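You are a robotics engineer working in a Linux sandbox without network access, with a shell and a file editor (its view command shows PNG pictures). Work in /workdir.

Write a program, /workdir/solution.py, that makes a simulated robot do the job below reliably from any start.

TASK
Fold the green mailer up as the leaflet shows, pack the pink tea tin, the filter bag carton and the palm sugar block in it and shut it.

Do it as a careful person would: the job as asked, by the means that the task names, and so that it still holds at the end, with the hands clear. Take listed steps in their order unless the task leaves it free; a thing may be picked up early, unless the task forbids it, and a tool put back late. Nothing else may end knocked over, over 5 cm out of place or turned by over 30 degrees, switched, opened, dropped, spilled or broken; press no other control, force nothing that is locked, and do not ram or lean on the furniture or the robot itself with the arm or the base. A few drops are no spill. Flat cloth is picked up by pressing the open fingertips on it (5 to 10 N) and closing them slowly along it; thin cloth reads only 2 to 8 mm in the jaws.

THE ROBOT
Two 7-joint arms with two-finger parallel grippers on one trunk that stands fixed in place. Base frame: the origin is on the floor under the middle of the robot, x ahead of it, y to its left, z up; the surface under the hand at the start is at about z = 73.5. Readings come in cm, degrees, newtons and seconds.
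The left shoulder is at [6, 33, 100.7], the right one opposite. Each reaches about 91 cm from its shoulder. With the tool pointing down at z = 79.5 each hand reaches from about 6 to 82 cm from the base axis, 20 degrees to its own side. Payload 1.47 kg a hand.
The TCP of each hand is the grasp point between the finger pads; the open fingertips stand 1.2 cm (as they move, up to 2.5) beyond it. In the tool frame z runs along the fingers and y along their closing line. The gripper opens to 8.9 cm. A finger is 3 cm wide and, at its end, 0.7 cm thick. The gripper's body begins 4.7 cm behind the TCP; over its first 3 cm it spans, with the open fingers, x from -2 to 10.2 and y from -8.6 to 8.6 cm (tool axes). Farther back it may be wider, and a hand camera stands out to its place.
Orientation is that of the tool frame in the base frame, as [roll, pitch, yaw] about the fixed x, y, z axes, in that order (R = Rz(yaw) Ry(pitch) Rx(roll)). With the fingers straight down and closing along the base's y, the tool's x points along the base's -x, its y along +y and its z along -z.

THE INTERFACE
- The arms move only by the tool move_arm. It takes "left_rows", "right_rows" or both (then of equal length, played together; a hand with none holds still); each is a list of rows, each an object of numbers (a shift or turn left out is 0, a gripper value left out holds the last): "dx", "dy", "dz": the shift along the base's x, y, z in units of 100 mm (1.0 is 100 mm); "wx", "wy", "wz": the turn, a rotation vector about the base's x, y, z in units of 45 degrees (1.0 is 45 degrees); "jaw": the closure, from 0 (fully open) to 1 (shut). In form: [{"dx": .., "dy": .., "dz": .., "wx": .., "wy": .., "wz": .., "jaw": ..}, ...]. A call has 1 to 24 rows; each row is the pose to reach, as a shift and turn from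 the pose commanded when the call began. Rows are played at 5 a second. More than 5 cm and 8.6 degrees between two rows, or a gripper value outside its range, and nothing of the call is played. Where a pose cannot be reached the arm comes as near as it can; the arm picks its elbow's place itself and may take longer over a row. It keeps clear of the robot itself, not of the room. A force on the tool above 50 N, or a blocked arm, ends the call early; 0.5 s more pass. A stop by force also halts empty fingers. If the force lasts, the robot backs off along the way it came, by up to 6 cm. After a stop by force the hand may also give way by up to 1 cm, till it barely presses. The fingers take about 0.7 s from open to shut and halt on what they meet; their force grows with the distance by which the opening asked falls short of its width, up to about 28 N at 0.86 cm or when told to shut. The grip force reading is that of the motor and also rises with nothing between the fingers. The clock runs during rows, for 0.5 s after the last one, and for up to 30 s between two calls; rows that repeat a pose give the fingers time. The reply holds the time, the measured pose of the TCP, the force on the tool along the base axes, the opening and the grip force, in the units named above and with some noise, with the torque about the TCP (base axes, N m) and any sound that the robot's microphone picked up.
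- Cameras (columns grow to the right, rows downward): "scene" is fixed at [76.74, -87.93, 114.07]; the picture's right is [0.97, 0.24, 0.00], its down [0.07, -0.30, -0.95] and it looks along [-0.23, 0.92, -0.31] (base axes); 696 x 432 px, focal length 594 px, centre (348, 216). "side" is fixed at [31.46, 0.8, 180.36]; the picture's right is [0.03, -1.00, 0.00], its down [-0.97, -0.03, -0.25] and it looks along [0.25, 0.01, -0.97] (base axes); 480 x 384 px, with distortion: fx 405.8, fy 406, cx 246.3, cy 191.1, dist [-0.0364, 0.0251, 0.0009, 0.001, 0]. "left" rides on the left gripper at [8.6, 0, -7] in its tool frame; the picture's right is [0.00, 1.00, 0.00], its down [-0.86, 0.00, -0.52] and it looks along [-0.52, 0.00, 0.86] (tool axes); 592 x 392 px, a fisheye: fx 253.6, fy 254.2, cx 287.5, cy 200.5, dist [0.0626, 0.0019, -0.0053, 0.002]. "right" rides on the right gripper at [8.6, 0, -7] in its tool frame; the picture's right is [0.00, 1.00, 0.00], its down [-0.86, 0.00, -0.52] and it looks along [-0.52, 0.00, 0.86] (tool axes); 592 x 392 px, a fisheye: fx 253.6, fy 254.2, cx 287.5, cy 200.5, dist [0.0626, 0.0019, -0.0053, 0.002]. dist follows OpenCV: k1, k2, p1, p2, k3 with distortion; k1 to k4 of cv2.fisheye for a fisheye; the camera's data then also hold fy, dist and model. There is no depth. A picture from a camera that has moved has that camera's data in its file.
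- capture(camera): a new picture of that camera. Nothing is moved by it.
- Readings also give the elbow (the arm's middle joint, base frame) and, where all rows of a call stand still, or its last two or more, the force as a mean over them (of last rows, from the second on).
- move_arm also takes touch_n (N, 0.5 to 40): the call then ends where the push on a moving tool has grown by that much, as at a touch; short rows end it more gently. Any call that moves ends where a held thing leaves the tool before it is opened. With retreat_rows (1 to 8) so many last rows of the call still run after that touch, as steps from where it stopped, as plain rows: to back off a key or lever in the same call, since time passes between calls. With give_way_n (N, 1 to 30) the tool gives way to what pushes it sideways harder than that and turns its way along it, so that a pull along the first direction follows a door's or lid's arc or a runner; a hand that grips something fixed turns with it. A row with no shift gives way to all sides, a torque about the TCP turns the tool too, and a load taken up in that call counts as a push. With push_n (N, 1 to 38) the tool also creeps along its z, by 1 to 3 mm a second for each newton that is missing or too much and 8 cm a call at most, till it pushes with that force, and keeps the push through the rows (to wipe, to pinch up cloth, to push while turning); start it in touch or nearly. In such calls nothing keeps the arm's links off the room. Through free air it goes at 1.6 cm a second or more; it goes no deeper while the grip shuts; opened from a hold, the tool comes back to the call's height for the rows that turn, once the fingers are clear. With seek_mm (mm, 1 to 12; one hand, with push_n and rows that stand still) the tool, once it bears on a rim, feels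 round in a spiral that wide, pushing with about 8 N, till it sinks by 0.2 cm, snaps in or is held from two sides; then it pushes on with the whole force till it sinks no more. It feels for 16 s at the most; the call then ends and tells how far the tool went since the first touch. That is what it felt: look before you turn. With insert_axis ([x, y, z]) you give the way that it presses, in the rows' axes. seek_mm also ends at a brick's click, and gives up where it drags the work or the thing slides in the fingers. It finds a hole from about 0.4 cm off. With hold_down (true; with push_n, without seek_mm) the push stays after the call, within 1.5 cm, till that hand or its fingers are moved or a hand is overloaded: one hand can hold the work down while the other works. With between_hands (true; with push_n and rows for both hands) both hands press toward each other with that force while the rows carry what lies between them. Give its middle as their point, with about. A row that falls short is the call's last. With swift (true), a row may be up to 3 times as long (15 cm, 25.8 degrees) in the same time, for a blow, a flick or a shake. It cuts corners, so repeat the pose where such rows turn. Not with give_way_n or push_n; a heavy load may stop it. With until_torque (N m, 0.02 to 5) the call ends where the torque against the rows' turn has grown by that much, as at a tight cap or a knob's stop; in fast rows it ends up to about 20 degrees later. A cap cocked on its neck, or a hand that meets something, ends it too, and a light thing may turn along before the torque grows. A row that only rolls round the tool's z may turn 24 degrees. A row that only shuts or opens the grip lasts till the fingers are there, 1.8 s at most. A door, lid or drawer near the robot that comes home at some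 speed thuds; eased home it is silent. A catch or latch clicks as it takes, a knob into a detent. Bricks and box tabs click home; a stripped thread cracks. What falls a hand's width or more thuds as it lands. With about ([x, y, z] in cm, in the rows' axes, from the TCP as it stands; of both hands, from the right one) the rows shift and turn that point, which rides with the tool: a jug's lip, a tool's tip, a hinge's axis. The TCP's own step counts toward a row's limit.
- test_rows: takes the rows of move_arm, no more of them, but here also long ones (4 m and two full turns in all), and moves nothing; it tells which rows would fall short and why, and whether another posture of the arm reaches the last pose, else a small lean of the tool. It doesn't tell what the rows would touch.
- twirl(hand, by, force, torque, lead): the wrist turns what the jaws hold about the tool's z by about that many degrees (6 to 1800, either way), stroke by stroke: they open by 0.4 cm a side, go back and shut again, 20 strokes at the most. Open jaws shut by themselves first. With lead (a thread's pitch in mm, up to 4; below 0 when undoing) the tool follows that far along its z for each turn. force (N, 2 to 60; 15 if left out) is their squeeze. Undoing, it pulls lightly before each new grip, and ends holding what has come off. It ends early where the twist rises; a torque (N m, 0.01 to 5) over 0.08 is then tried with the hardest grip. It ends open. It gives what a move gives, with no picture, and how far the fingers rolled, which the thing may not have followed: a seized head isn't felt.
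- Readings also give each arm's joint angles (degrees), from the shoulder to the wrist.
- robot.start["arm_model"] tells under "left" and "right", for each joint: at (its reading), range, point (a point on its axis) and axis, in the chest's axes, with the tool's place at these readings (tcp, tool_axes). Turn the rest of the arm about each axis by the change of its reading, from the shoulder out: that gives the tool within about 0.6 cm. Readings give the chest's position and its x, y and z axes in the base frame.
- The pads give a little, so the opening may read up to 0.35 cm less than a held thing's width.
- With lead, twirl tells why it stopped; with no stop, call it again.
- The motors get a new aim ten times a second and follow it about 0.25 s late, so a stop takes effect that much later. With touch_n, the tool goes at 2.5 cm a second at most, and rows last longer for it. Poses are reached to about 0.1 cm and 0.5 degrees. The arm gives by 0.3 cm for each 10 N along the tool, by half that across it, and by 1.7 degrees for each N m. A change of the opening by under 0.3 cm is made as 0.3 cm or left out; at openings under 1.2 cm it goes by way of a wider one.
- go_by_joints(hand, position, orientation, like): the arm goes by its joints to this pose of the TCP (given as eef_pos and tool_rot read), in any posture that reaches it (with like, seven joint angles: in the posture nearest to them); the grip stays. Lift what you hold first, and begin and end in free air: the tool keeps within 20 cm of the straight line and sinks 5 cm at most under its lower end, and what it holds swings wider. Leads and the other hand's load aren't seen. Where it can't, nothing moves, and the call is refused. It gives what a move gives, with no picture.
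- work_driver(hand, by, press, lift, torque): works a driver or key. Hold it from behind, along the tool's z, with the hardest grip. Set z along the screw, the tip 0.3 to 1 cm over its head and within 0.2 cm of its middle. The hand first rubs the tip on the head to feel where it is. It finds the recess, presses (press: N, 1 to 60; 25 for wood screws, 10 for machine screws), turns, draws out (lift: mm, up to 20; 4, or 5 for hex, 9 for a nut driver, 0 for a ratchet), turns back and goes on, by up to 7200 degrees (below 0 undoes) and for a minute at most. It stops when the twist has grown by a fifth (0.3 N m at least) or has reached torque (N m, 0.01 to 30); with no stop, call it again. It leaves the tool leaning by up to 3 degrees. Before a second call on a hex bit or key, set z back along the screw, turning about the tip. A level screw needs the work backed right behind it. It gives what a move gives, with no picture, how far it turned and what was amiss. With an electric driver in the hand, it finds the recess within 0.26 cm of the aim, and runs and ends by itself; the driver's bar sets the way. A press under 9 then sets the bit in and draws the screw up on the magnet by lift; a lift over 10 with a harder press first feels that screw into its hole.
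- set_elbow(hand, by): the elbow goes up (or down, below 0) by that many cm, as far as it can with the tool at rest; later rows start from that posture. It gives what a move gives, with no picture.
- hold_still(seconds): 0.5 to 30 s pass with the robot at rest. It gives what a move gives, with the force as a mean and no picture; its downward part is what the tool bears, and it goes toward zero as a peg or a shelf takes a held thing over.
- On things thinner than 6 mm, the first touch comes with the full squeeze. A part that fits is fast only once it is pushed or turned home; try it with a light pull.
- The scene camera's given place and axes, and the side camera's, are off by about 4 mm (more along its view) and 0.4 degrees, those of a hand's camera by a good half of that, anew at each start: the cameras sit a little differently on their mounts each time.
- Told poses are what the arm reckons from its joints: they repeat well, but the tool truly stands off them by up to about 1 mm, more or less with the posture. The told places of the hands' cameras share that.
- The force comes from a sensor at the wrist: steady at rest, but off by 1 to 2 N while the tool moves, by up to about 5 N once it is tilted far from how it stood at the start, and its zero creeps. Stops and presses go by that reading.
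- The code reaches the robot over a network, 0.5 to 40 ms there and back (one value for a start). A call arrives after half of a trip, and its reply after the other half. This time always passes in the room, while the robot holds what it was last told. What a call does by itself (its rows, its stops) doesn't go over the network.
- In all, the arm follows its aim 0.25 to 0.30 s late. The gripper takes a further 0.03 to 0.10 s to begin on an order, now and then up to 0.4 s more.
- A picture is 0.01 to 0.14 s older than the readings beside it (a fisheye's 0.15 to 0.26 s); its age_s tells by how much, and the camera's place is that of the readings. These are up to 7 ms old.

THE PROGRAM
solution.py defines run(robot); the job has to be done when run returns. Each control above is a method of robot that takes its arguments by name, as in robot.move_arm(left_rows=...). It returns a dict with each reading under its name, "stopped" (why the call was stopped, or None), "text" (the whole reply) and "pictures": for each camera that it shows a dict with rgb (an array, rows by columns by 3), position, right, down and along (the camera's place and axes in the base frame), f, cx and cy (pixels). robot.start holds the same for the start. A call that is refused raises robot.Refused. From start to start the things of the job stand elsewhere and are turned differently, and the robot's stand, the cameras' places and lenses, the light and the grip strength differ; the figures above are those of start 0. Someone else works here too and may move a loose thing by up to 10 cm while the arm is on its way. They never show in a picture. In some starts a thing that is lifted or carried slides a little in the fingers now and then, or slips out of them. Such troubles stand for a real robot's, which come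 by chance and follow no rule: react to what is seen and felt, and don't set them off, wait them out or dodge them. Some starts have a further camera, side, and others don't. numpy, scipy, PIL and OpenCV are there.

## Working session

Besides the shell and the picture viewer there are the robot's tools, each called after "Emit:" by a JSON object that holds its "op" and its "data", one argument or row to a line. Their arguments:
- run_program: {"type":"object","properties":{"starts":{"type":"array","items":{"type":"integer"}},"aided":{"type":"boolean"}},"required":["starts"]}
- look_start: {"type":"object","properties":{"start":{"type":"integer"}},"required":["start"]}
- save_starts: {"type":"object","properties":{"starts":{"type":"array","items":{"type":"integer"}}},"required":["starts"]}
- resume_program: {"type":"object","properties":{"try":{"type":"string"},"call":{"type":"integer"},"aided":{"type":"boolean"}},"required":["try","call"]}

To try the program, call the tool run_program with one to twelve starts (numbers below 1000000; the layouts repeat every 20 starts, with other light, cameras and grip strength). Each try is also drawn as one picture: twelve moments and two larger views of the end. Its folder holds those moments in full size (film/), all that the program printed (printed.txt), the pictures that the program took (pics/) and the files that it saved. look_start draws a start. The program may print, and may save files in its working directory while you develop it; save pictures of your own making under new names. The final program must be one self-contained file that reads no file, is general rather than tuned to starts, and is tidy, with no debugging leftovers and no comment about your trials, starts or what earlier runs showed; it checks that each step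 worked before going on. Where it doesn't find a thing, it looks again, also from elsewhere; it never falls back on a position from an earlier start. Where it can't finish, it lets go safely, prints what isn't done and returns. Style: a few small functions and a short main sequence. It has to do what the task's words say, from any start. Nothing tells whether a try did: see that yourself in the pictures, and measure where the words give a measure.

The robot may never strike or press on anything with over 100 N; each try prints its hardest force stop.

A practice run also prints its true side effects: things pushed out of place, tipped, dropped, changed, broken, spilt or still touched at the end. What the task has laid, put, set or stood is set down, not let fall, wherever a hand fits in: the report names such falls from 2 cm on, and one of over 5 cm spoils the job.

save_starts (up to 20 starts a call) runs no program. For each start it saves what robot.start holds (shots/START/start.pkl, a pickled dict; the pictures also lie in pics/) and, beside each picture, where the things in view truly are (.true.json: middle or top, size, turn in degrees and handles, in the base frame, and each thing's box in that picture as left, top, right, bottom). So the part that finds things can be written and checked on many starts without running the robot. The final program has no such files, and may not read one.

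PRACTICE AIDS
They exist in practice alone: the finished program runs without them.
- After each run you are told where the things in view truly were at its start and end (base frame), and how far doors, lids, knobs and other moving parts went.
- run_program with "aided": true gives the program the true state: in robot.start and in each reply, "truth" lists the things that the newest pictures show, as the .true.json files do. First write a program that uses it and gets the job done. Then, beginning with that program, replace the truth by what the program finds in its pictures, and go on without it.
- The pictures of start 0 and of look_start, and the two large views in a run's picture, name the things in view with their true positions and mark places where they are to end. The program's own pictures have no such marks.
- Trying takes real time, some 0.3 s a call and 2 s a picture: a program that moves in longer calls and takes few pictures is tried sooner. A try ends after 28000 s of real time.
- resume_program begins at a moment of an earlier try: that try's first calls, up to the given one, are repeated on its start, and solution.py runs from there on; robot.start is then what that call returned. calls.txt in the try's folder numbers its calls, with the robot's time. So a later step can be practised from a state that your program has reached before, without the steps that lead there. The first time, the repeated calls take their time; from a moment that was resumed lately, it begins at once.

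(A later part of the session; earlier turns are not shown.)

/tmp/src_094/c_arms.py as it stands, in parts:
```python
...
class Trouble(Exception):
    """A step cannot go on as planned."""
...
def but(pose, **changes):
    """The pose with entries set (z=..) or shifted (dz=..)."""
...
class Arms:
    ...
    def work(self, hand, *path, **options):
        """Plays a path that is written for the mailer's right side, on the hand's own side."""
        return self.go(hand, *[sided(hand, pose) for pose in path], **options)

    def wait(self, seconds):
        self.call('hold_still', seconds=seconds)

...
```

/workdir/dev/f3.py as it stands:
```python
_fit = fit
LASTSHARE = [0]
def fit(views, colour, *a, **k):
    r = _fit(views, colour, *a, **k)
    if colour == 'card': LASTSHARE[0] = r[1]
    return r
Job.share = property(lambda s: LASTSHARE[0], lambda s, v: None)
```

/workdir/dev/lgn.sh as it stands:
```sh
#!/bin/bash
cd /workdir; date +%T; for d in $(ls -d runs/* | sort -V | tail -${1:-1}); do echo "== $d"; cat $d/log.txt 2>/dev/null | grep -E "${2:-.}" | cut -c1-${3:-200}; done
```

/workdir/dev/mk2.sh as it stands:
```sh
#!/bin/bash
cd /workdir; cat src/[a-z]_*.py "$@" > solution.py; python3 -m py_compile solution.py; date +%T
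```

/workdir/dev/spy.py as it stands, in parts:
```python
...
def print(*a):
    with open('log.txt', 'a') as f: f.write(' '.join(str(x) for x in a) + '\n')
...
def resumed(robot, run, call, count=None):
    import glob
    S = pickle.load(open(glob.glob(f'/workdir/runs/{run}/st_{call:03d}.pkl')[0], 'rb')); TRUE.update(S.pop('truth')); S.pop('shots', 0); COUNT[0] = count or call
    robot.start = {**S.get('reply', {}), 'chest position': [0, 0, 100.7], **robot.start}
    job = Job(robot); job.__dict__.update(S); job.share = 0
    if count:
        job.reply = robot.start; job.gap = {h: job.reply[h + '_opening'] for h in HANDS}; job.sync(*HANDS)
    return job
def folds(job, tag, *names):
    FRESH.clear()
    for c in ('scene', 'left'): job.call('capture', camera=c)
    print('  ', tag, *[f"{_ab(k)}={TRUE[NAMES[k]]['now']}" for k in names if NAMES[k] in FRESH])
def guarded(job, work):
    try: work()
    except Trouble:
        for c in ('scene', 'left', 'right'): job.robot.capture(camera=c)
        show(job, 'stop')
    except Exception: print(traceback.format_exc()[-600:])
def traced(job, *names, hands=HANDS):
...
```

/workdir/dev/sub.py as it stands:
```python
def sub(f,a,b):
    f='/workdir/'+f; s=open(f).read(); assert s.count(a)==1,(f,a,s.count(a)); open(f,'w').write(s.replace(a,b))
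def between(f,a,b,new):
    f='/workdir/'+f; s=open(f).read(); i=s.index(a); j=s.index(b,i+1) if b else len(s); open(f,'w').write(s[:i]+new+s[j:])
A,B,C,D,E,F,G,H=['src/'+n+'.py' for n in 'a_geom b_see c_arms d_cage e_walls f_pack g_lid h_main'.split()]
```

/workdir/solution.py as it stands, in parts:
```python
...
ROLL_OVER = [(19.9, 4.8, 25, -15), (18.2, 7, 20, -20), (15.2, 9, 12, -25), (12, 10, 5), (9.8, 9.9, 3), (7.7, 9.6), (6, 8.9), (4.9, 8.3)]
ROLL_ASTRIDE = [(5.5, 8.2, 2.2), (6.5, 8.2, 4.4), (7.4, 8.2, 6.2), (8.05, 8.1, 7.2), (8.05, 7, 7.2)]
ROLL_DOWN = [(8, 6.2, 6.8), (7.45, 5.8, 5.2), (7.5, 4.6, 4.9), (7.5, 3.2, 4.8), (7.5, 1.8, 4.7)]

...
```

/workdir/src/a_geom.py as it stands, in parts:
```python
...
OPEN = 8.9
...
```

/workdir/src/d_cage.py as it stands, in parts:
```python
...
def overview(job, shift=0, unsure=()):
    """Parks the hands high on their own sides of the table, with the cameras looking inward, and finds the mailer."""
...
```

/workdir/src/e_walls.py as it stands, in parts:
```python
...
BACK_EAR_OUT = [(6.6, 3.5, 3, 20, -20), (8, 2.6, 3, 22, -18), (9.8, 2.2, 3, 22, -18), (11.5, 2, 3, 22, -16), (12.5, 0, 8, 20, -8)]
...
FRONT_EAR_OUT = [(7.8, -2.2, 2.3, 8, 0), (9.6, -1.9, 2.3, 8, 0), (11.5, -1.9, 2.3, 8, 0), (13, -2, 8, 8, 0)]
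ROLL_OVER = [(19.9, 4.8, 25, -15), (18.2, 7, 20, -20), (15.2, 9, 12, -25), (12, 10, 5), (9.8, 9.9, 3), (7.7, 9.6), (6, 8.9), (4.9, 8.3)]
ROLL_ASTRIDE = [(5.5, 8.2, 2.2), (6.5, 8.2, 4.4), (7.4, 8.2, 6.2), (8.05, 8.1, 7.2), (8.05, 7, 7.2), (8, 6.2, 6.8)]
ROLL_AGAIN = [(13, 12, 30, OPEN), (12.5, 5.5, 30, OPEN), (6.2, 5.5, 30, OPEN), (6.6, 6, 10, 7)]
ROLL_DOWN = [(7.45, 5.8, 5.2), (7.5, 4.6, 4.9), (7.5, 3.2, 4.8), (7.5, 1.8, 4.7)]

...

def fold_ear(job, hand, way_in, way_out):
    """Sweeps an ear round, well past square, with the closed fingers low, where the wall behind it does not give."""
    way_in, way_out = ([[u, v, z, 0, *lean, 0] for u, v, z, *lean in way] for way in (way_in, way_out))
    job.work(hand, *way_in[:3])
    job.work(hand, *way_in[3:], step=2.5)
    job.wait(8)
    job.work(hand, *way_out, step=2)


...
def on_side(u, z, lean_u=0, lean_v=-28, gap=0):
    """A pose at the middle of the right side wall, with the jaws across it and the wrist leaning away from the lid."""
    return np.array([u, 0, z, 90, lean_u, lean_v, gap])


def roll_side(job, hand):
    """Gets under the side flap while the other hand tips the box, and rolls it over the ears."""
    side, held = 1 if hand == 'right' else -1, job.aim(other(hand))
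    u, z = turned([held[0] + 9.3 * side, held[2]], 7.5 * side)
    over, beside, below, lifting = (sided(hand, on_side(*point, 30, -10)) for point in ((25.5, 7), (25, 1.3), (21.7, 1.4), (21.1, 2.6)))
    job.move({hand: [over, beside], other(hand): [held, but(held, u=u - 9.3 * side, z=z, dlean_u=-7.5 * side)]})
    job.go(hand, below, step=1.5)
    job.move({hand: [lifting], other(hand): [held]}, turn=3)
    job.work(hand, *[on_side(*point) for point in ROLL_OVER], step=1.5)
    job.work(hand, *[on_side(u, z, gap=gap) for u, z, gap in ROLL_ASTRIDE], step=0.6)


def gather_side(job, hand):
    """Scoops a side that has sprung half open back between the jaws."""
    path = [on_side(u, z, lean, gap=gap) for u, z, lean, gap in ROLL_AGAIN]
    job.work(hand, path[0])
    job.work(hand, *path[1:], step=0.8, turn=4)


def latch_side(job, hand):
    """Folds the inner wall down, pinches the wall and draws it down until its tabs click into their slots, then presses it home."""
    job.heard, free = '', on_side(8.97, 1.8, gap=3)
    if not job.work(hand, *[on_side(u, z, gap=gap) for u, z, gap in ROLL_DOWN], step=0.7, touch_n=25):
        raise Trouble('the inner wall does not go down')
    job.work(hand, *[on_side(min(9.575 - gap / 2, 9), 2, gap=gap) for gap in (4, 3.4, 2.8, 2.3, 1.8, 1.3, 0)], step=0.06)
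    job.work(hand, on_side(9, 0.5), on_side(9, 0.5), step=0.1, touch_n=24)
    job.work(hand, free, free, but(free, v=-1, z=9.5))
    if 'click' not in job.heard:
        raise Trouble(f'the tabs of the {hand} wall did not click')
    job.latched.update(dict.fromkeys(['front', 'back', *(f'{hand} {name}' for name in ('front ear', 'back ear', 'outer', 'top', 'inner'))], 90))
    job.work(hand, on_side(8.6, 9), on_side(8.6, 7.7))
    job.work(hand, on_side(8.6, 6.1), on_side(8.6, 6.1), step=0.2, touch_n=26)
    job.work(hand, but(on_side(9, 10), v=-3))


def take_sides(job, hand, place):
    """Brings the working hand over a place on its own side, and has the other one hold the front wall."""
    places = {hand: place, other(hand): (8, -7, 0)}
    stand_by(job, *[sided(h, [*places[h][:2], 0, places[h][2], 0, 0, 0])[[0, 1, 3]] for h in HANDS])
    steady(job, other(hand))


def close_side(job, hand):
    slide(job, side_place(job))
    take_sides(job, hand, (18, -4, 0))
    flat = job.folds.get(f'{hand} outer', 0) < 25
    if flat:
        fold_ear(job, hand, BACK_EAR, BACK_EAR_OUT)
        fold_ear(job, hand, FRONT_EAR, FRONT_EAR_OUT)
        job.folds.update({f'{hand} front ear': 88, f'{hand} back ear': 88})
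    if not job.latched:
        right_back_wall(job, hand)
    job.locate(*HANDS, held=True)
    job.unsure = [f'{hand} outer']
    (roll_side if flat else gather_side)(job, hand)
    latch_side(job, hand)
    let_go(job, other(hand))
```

```bash
cd /workdir; python3 - <<'E'
import re,glob,collections
C=collections.Counter()
for f in sorted(glob.glob('runs/0[6-9]*_start*/log.txt')):
    L=open(f).read()
    for m in re.finditer(r'((?:   ! \d+ move_arm heard: click.*\n)+)(?:   [!f].*\n)*step close_side (\w+) True #(\d+)',L):
        k=tuple((int(m[3])-int(a),b.count('click')) for a,b in re.findall(r'! (\d+) move_arm heard: (.*)',m[1]))
        C[k]+=1
        if k not in (((4,2),),((3,2),)): print(f,m[2],k)
print(C)
E
```

```text
runs/064_start20/log.txt left ((2, 2),)
runs/064_start20/log.txt right ((2, 2),)
runs/064_start26/log.txt left ((2, 2),)
runs/064_start26/log.txt right ((2, 2),)
runs/064_start31/log.txt left ((2, 2),)
runs/064_start31/log.txt right ((2, 2),)
runs/064_start39/log.txt left ((2, 2),)
runs/064_start39/log.txt right ((2, 2),)
runs/065_start40/log.txt left ((2, 2),)
runs/065_start40/log.txt right ((2, 2),)
runs/065_start41/log.txt left ((2, 2),)
runs/065_start41/log.txt right ((2, 2),)
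runs/065_start42/log.txt left ((2, 2),)
runs/065_start42/log.txt right ((2, 2),)
runs/065_start44/log.txt left ((2, 2),)
runs/065_start44/log.txt right ((2, 2),)
runs/065_start45/log.txt left ((2, 2),)
runs/065_start45/log.txt right ((2, 2),)
runs/065_start46/log.txt left ((2, 2),)
runs/065_start46/log.txt right ((2, 2),)
runs/065_start47/log.txt left ((2, 2),)
runs/065_start47/log.txt right ((2, 2),)
runs/065_start48/log.txt left ((2, 2),)
runs/065_start48/log.txt right ((2, 2),)
runs/067_start41/log.txt left ((2, 2),)
runs/067_start41/log.txt right ((2, 2),)
runs/067_start43/log.txt left ((2, 2),)
runs/067_start43/log.txt right ((2, 2),)
runs/067_start49/log.txt left ((2, 2),)
runs/067_start49/log.txt right ((2, 2),)
runs/067_start50/log.txt left ((2, 2),)
runs/067_start50/log.txt right ((2, 2),)
runs/067_start53/log.txt left ((2, 2),)
runs/067_start53/log.txt right ((2, 2),)
runs/067_start54/log.txt left ((2, 2),)
runs/067_start54/log.txt right ((2, 2),)
runs/067_start55/log.txt left ((2, 2),)
runs/067_start55/log.txt right ((2, 2),)
runs/067_start56/log.txt left ((2, 2),)
runs/067_start57/log.txt right ((2, 2),)
runs/067_start58/log.txt left ((2, 2),)
runs/067_start58/log.txt right ((2, 2),)
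runs/068_start49/log.txt left ((2, 2),)
runs/068_start51/log.txt left ((2, 2),)
runs/068_start51/log.txt right ((2, 2),)
runs/068_start52/log.txt left ((2, 2),)
runs/068_start52/log.txt right ((2, 2),)
runs/068_start54/log.txt left ((2, 2),)
runs/068_start54/log.txt right ((2, 2),)
runs/068_start59/log.txt left ((2, 2),)
runs/068_start59/log.txt right ((2, 2),)
runs/068_start60/log.txt left ((2, 2),)
runs/068_start60/log.txt right ((2, 2),)
runs/068_start61/log.txt left ((2, 2),)
runs/068_start61/log.txt right ((2, 2),)
runs/068_start62/log.txt left ((2, 2),)
runs/068_start62/log.txt right ((2, 2),)
runs/068_start63/log.txt left ((2, 2),)
runs/068_start63/log.txt right ((2, 2),)
runs/068_start65/log.txt left ((2, 2),)
runs/068_start65/log.txt right ((2, 2),)
runs/068_start66/log.txt left ((2, 2),)
runs/068_start66/log.txt right ((2, 2),)
runs/068_start68/log.txt left ((2, 2),)
runs/068_start68/log.txt right ((2, 2),)
runs/073_start70/log.txt left ((2, 2),)
runs/073_start70/log.txt right ((2, 2),)
runs/073_start71/log.txt left ((2, 2),)
runs/073_start71/log.txt right ((2, 2),)
runs/073_start72/log.txt left ((2, 2),)
runs/073_start72/log.txt right ((2, 2),)
runs/073_start73/log.txt left ((2, 2),)
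runs/073_start73/log.txt right ((2, 2),)
runs/073_start74/log.txt left ((2, 2),)
runs/073_start74/log.txt right ((2, 2),)
runs/073_start75/log.txt left ((2, 2),)
runs/073_start75/log.txt right ((2, 2),)
runs/073_start76/log.txt left ((2, 2),)
runs/073_start76/log.txt right ((2, 2),)
runs/073_start77/log.txt left ((2, 2),)
runs/073_start77/log.txt right ((2, 2),)
runs/073_start78/log.txt left ((2, 2),)
runs/073_start78/log.txt right ((2, 2),)
runs/073_start79/log.txt right ((2, 2),)
runs/079_start80/log.txt left ((2, 2),)
runs/085_start81/log.txt left ((2, 2),)
runs/085_start81/log.txt right ((2, 2),)
runs/085_start82/log.txt left ((2, 2),)
runs/085_start82/log.txt right ((2, 2),)
runs/085_start83/log.txt left ((2, 2),)
runs/085_start83/log.txt right ((2, 2),)
runs/085_start84/log.txt left ((2, 2),)
runs/085_start84/log.txt right ((2, 2),)
runs/085_start85/log.txt left ((2, 2),)
runs/085_start85/log.txt right ((2, 2),)
runs/085_start87/log.txt right ((2, 2),)
runs/085_start88/log.txt left ((2, 2),)
runs/085_start88/log.txt right ((2, 2),)
runs/085_start89/log.txt left ((2, 2),)
runs/085_start89/log.txt right ((2, 2),)
runs/085_start90/log.txt left ((2, 2),)
runs/085_start90/log.txt right ((2, 2),)
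runs/085_start91/log.txt left ((2, 2),)
runs/085_start91/log.txt right ((2, 2),)
runs/085_start92/log.txt left ((2, 2),)
runs/085_start92/log.txt right ((2, 2),)
runs/088_start69/log.txt left ((2, 2),)
runs/088_start69/log.txt right ((2, 2),)
runs/088_start91/log.txt right ((2, 2),)
runs/088_start95/log.txt left ((2, 2),)
runs/088_start98/log.txt left ((2, 2),)
runs/090_start105/log.txt left ((2, 2),)
Counter({((2, 2),): 112, ((4, 2),): 30, ((3, 2),): 7})
```

```bash
cd /workdir; for r in 064_start20 085_start81 088_start69; do sed -n '/^def latch_side/,/^def take_sides\|^def close_side/p' runs/$r/solution.py | cut -c1-170 | grep -v '^$'; done; grep -l "did not click" runs/0[6-9]*/log.txt runs/0[6-9]*/printed.txt | tr '\n' ' '
```

```text
def latch_side(job, hand):
    """Pinches the rolled wall so that its tabs find their slots, and presses on its top until they click home."""
    job.heard, free = '', on_side(8.97, 1.8, gap=3)
    job.work(hand, *[on_side(min(9.575 - gap / 2, 9), 2, gap=gap) for gap in (4, 3.4, 2.8, 2.3, 1.8, 1.3, 0)], step=0.06)
    job.work(hand, free, free, but(free, v=-1, z=9.5), on_side(8.6, 9), on_side(8.6, 7.7))
    job.work(hand, on_side(8.6, 6.1), on_side(8.6, 6.1), step=0.2, touch_n=26)
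    job.work(hand, but(on_side(9, 10), v=-3))
    if 'click' not in job.heard:
        raise Trouble(f'the tabs of the {hand} wall did not click home')
    job.latched.update(dict.fromkeys(['front', 'back', *(f'{hand} {name}' for name in ('front ear', 'back ear', 'outer', 'top', 'inner'))], 90))
def take_sides(job, hand, place):
def latch_side(job, hand):
    """Pinches the rolled wall and draws it down so that its tabs find their slots, then presses on its top until they click home."""
    job.heard, free = '', on_side(8.97, 1.8, gap=3)
    job.work(hand, *[on_side(min(9.575 - gap / 2, 9), 2, gap=gap) for gap in (4, 3.4, 2.8, 2.3, 1.8, 1.3, 0)], step=0.06)
    job.work(hand, on_side(9, 0.5), on_side(9, 0.5), step=0.1, touch_n=24)
    job.work(hand, free, free, but(free, v=-1, z=9.5), on_side(8.6, 9), on_side(8.6, 7.7))
    job.work(hand, on_side(8.6, 6.1), on_side(8.6, 6.1), step=0.2, touch_n=26)
    job.work(hand, but(on_side(9, 10), v=-3))
    if 'click' not in job.heard:
        raise Trouble(f'the tabs of the {hand} wall did not click home')
    job.latched.update(dict.fromkeys(['front', 'back', *(f'{hand} {name}' for name in ('front ear', 'back ear', 'outer', 'top', 'inner'))], 90))
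def take_sides(job, hand, place):
runs/064_start20/log.txt runs/064_start35/log.txt runs/073_start69/log.txt runs/073_start80/log.txt runs/085_start86/log.txt runs/086_start86/log.txt runs/094_start112/log.txt runs/094_start114/log.txt runs/094_start116/log.txt runs/097_start114/log.txt 
```

```bash
cd /workdir; python3 - <<'E'
exec(open('dev/sub.py').read())
between(E,"    job.work(hand, free, free, but(free, v=-1, z=9.5))\n","def take_sides(",'''    job.work(hand, free, free, but(free, v=-1, z=9.5), on_side(8.6, 9), on_side(8.6, 7.7))
    job.work(hand, on_side(8.6, 6.1), on_side(8.6, 6.1), step=0.2, touch_n=26)
    job.work(hand, but(on_side(9, 10), v=-3))
    if 'click' not in job.heard:
        raise Trouble(f'the tabs of the {hand} wall did not click home')
    job.latched.update(dict.fromkeys(['front', 'back', *(f'{hand} {name}' for name in ('front ear', 'back ear', 'outer', 'top', 'inner'))], 90))


''')
sub(E,"pinches the wall and draws it down until its tabs click into their slots, then presses it home.","pinches it so that its tabs find their slots, then draws and presses it down until they click home.")
sub(E,'''def close_side(job, hand):
    slide''','''def close_side(job, hand):
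    """Folds a side's ears in, rolls the side over them and latches it."""
    if f'{hand} outer' in job.latched:
        return
    slide''')
E
cat > dev/t_r114.py <<'E'
def run(robot):
    job = resumed(robot, '094_start114', 201, count=216)
    job.folds.update({'left front ear': 88, 'left back ear': 88}); job.unsure = ['left outer']
    _back_off(job); overview(job, 0, job.unsure)
    traced(job, 'back', 'left front ear', 'left back ear', 'left outer', 'left top', 'left inner')
    guarded(job, lambda: close_side(job, 'left'))
E
dev/mk2.sh dev/spy.py dev/f3.py dev/t_r114.py
```

```text
22:36:27
```

Emit:
{"op": "resume_program", "data": {
  "try": "094_start114",
  "call": 216,
  "aided": true
}}

```text
start 114: the program crashed; ended at 355 s after 0 calls; force stops 0; side effects: mailer front is still touched; picture: runs/098_start114/film.png
truly, at the start (base frame, cm): green mailer middle [56.7, 8.7, 73.6], turned -4.0 degrees; pink tea tin middle [52.9, -27.1, 75.4], turned -98.0 degrees; green mailer inside top [56.8, 9.1, 73.8], turned -4.0 degrees; filter bag carton middle [61.7, -28.9, 75.3], turned -107.0 degrees; palm sugar block middle [70.5, -30.8, 75.3], turned -99.0 degrees; green mailer left inner wall middle [37.4, 10.2, 73.6], turned to -0.0 degrees (shut 90.0, open 0.0); green mailer left wall top middle [40.8, 9.9, 73.6], turned to -0.0 degrees (shut 90.0, open 0.0); green mailer left outer wall middle [44.3, 9.7, 73.6], turned to -0.0 degrees (shut 90.0, open 0.0); green mailer left front ear middle [44.5, 0.7, 73.6], turned to -0.0 degrees (shut 90.0, open 0.0); order board middle [61.7, -28.9, 73.9], turned -102.0 degrees; green mailer left back ear middle [45.8, 18.5, 73.6], turned to 0.0 degrees (shut 90.0, open 0.0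); green mailer front wall middle [56.0, -0.3, 73.6], turned to 0.0 degrees (shut 90.0, open 0.0); green mailer back wall middle [57.4, 17.7, 73.6], turned to -0.0 degrees (shut 90.0, open 0.0); green mailer left lid wing middle [47.6, 27.5, 73.6], turned to 0.0 degrees (shut 90.0, open 0.0); green mailer lid middle [58.1, 26.6, 73.6], turned to -0.0 degrees (shut 90.0, open 0.0); green mailer right front ear middle [67.6, -1.1, 73.6], turned to -0.0 degrees (shut 90.0, open 0.0)
truly, at the end (base frame, cm): green mailer middle [48.2, 15.2, 73.7], turned -91.0 degrees; pink tea tin middle [52.9, -27.1, 75.4], turned -98.0 degrees; green mailer inside top [48.6, 15.2, 73.8], turned -91.0 degrees; filter bag carton middle [61.7, -28.9, 75.3], turned -107.0 degrees; palm sugar block middle [70.5, -30.8, 75.3], turned -99.0 degrees; green mailer front wall middle [42.2, 15.3, 76.8], turned to 89.2 degrees (shut 90.0, open 0.0); green mailer right front ear middle [41.2, 3.9, 76.7], turned to -19.0 degrees (shut 90.0, open 0.0); green mailer left inner wall middle [48.3, 25.5, 80.3], turned to 64.9 degrees (shut 90.0, open 0.0); green mailer left front ear middle [45.0, 24.3, 76.7], turned to 90.0 degrees (shut 90.0, open 0.0); green mailer left wall top middle [48.4, 28.4, 78.9], turned to 43.3 degrees (shut 90.0, open 0.0); green mailer right outer wall middle [48.0, 2.7, 73.7], turned to 0.5 degrees (shut 90.0, open 0.0); green mailer left outer wall middle [48.4, 26.5, 76.1], turned to 51.5 degrees (shut 90.0, open 0.0); green mailer left back ear middle [52.0, 24.2, 77.0], turned to 89.3 degrees (shut 90.0, open 0.0); green mailer left lid wing middle [55.8, 25.6, 85.7], turned to 1.2 degrees (shut 90.0, open 0.0); green mailer right wall top middle [47.9, -0.8, 73.7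], turned to 0.6 degrees (shut 90.0, open 0.0); green mailer back wall middle [54.5, 15.1, 76.8], turned to 82.4 degrees (shut 90.0, open 0.0)
truly, parts that move: green mailer left inner wall turns from 90 (shut) to 0 (open) degrees: -0 at the start, -0 to 110.6 on the way, 64.9 at the end; green mailer left wall top turns from 90 (shut) to 0 (open) degrees: -0 at the start, -0.3 to 81 on the way, 43.3 at the end; green mailer left outer wall turns from 90 (shut) to 0 (open) degrees: -0 at the start, -0 to 90.4 on the way, 51.5 at the end; green mailer left front ear turns from 90 (shut) to 0 (open) degrees: -0 at the start, -0 to 91.9 on the way, 90 at the end; green mailer left back ear turns from 90 (shut) to 0 (open) degrees: 0 at the start, 0 to 94 on the way, 89.3 at the end; green mailer front wall turns from 90 (shut) to 0 (open) degrees: 0 at the start, 0 to 91.1 on the way, 89.2 at the end; green mailer back wall turns from 90 (shut) to 0 (open) degrees: -0 at the start, -0 to 83.3 on the way, 82.4 at the end; green mailer left lid wing turns from 90 (shut) to 0 (open) degrees: 0 at the start, 0 to 1.3 on the way, 1.2 at the end
Traceback (most recent call last):
  File "solution.py", line 1374, in run
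    _back_off(job); overview(job, 0, job.unsure)
    ^^^^^^^^^
NameError: name '_back_off' is not defined. Did you mean: 'back_off'?
```

```bash
cd /workdir; dev/lgn.sh 1 . 200
```

```text
22:38:13
== runs/098_start114
```

```bash
cd /workdir; sed -i 's/_back_off(job)/back_off(job)/' dev/t_r114.py; dev/mk2.sh dev/spy.py dev/f3.py dev/t_r114.py
```

```text
22:38:19
```

Emit:
{"op": "resume_program", "data": {
  "try": "094_start114",
  "call": 216,
  "aided": true
}}

```text
start 114: the program ran to its end; ended at 392 s after 44 calls; force stops 0; side effects: mailer front is still touched; mailer left side is still touched; mailer left roll is still touched; mailer left inner is still touched; picture: runs/099_start114/film.png
truly, at the start (base frame, cm): green mailer middle [56.7, 8.7, 73.6], turned -4.0 degrees; pink tea tin middle [52.9, -27.1, 75.4], turned -98.0 degrees; green mailer inside top [56.8, 9.1, 73.8], turned -4.0 degrees; filter bag carton middle [61.7, -28.9, 75.3], turned -107.0 degrees; palm sugar block middle [70.5, -30.8, 75.3], turned -99.0 degrees; green mailer left inner wall middle [37.4, 10.2, 73.6], turned to -0.0 degrees (shut 90.0, open 0.0); green mailer left wall top middle [40.8, 9.9, 73.6], turned to -0.0 degrees (shut 90.0, open 0.0); green mailer left outer wall middle [44.3, 9.7, 73.6], turned to -0.0 degrees (shut 90.0, open 0.0); green mailer left front ear middle [44.5, 0.7, 73.6], turned to -0.0 degrees (shut 90.0, open 0.0); order board middle [61.7, -28.9, 73.9], turned -102.0 degrees; green mailer left back ear middle [45.8, 18.5, 73.6], turned to 0.0 degrees (shut 90.0, open 0.0); green mailer front wall middle [56.0, -0.3, 73.6], turned to 0.0 degrees (shut 90.0, open 0.0); green mailer back wall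 middle [57.4, 17.7, 73.6], turned to -0.0 degrees (shut 90.0, open 0.0); green mailer left lid wing middle [47.6, 27.5, 73.6], turned to 0.0 degrees (shut 90.0, open 0.0); green mailer lid middle [58.1, 26.6, 73.6], turned to -0.0 degrees (shut 90.0, open 0.0); green mailer right front ear middle [67.6, -1.1, 73.6], turned to -0.0 degrees (shut 90.0, open 0.0)
truly, at the end (base frame, cm): green mailer middle [48.5, 15.1, 73.7], turned -93.0 degrees; pink tea tin middle [52.9, -27.1, 75.4], turned -98.0 degrees; green mailer inside top [48.9, 15.0, 73.8], turned -93.0 degrees; filter bag carton middle [61.7, -28.9, 75.3], turned -107.0 degrees; palm sugar block middle [70.5, -30.8, 75.3], turned -99.0 degrees; green mailer left inner wall middle [48.9, 21.7, 79.2], turned to 120.1 degrees (shut 90.0, open 0.0); green mailer left wall top middle [49.0, 24.5, 80.4], turned to -1.2 degrees (shut 90.0, open 0.0); green mailer left outer wall middle [49.0, 24.4, 76.9], turned to 89.2 degrees (shut 90.0, open 0.0); green mailer left front ear middle [45.7, 24.2, 76.8], turned to 90.0 degrees (shut 90.0, open 0.0); green mailer front wall middle [42.6, 15.3, 76.8], turned to 89.2 degrees (shut 90.0, open 0.0); green mailer left back ear middle [52.6, 23.3, 77.0], turned to 102.6 degrees (shut 90.0, open 0.0); green mailer right front ear middle [41.2, 3.9, 76.7], turned to -19.0 degrees (shut 90.0, open 0.0); green mailer back wall middle [54.8, 14.7, 76.8], turned to 84.1 degrees (shut 90.0, open 0.0); green mailer left lid wing middle [56.1, 25.2, 85.8], turned to 1.3 degrees (shut 90.0, open 0.0); green mailer right outer wall middle [47.9, 2.6, 73.7], turned to 0.4 degrees (shut 90.0, open 0.0); green mailer lid middle [55.7, 14.7, 85.7], turned to 0.2 degrees (shut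 90.0, open 0.0)
truly, parts that move: green mailer left inner wall turns from 90 (shut) to 0 (open) degrees: -0 at the start, -0 to 120.1 on the way, 120.1 at the end; green mailer left wall top turns from 90 (shut) to 0 (open) degrees: -0 at the start, -1.2 to 43.3 on the way, -1.2 at the end; green mailer left outer wall turns from 90 (shut) to 0 (open) degrees: -0 at the start, -0 to 89.2 on the way, 89.2 at the end; green mailer left front ear turns from 90 (shut) to 0 (open) degrees: -0 at the start, -0 to 90 on the way, 90 at the end; green mailer left back ear turns from 90 (shut) to 0 (open) degrees: 0 at the start, 0 to 102.7 on the way, 102.6 at the end; green mailer front wall turns from 90 (shut) to 0 (open) degrees: 0 at the start, 0 to 90.2 on the way, 89.2 at the end; green mailer back wall turns from 90 (shut) to 0 (open) degrees: -0 at the start, -0 to 91.4 on the way, 84.1 at the end; green mailer left lid wing turns from 90 (shut) to 0 (open) degrees: 0 at the start, 0 to 1.3 on the way, 1.3 at the end
```

```bash
cd /workdir; dev/lgn.sh 1 . 200
```

```text
22:39:50
== runs/099_start114
#222 363s overview [48.2,15.2,-91.1] q0.96 err[-0.02,0.02 -0.1] LO=52/51.4 LT=0/43.3 LI=0/64.9
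#226 367s stand_by [48.4,15.1,-91.6] q0.93 err[0.07,0.24 -0.6] LT=0/43.3 LI=0/64.9
#230 370s L803 L[-18.02,-4.41,28.05] F[0,-0,-0] o3.2 R[3.91,-7.10,9.00] F[-0,0,0] o3.6 back=82.4 LFE=90.0 LI=64.9
#232 370s confirm [48.5,15.3,-91.9] q0.66 err[-0.07,0.26 -0.9] LI=0/64.9
#236 373s L805 L[-17.86,-4.52,28.06] F[0,-0,-0] o3.2 R[3.90,-6.08,3.21] F[0,-0,0] o0.3 back=81.6 LFE=90.0 LI=64.9
#238 373s steady [48.3,15.1,-93.0] q0.80 err[-0.02,-0.00 -1.0] LI=0/64.9 RBE=-22/-15.8
#243 382s L454 L[-20.94,0.05,12.09] F[0,-0,-0] o0.0 R[3.86,-5.86,3.21] F[0,0,0] o0.3 back=84.8 LFE=90.0 LT=43.1 LI=64.9
#245 382s close_side [48.1,14.9,-92.1] q0.80 err[0.19,-0.19 -0.1] LT=0/43.1 LI=0/64.9
#249 384s L454 L[-12.97,0.10,12.04] F[0,-0,-0] o8.9 R[3.56,-5.74,3.21] F[0,0,0] o0.3 back=84.1 LFE=90.0 LBE=89.3 LO=51.3 LT=43.1 LI=64.9
#253 389s L454 L[-6.60,0.05,6.08] F[-1,0,-1] o6.7 R[3.55,-5.73,3.21] F[1,-0,0] o0.3 back=81.9 LFE=90.0 LBE=89.3 LO=86.9 LT=42.7 LI=65.0
#257 392s L454 L[-6.90,0.28,4.28] F[-2,-1,-0] o5.6 R[3.52,-5.62,3.22] F[2,1,0] o0.3 back=84.1 LFE=90.0 LBE=102.7 LO=89.2 LT=-1.2 LI=120.1
   TROUBLE 257 the inner wall does not go down < latch_side:885 close_side:919 <lambda>:1376 guarded:1336
#257 392s stop L[-6.90,0.28,4.28] F[-1.9,-1.3,-0.1] R[3.52,-5.62,3.22] F[1.6,1.0,0.1]
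```

```bash
cd /workdir; python3 - <<'E'
exec(open('dev/sub.py').read())
sub(E,"def fold_ear(job, hand, way_in, way_out):","def fold_ear(job, hand, way_in, seconds, way_out):")
sub(E,"    job.wait(8)\n    job.work(hand, *way_out","    job.wait(seconds)\n    job.work(hand, *way_out")
sub(E,"BACK_EAR, BACK_EAR_OUT)","BACK_EAR, 4, BACK_EAR_OUT)")
sub(E,"FRONT_EAR, FRONT_EAR_OUT)","FRONT_EAR, 8, FRONT_EAR_OUT)")
sub(E,"(6.2, 5.5, 30, OPEN), (6.6, 6, 10, 7)]","(5.9, 5.5, 30, OPEN), (5.9, 6, 10, 7), (7, 5.8, 0, 4.8), (7.2, 4.6, 0, 4.5)]")
sub(E,'''    job.work(hand, *[on_side(u, z, gap=gap) for u, z, gap in ROLL_ASTRIDE], step=0.6)
''','''    job.work(hand, *[on_side(u, z, gap=gap) for u, z, gap in ROLL_ASTRIDE], step=0.6)
    fold_inner(job, hand, ROLL_DOWN)
''')
sub(E,'''def roll_side(job, hand):''','''def fold_inner(job, hand, path):
    if not job.work(hand, *[on_side(u, z, gap=gap) for u, z, gap in path], step=0.7, touch_n=25):
        raise Trouble('the inner wall does not go down')


def roll_side(job, hand):''')
sub(E,'''    if not job.work(hand, *[on_side(u, z, gap=gap) for u, z, gap in ROLL_DOWN], step=0.7, touch_n=25):
        raise Trouble('the inner wall does not go down')
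    job.work(hand, *[on_side(min''','''    job.work(hand, *[on_side(min''')
sub(E,"Folds the inner wall down, pinches it so","Pinches the rolled wall so")
sub(E,"(8.05, 8.1, 7.2), (8.05, 7, 7.2), (8, 6.2, 6.8)]","(8.05, 8.1, 7.2), (8.05, 7, 7.2)]")
sub(E,"ROLL_DOWN = [(7.45","ROLL_DOWN = [(8, 6.2, 6.8), (7.45")
sub(E,'''    job.work(hand, *path[1:], step=0.8, turn=4)
''','''    job.work(hand, *path[1:], step=0.8, turn=4)
    fold_inner(job, hand, ROLL_DOWN[-2:])
''')
E
dev/mk2.sh dev/spy.py dev/f2.py dev/f3.py
```

```text
22:40:59
```

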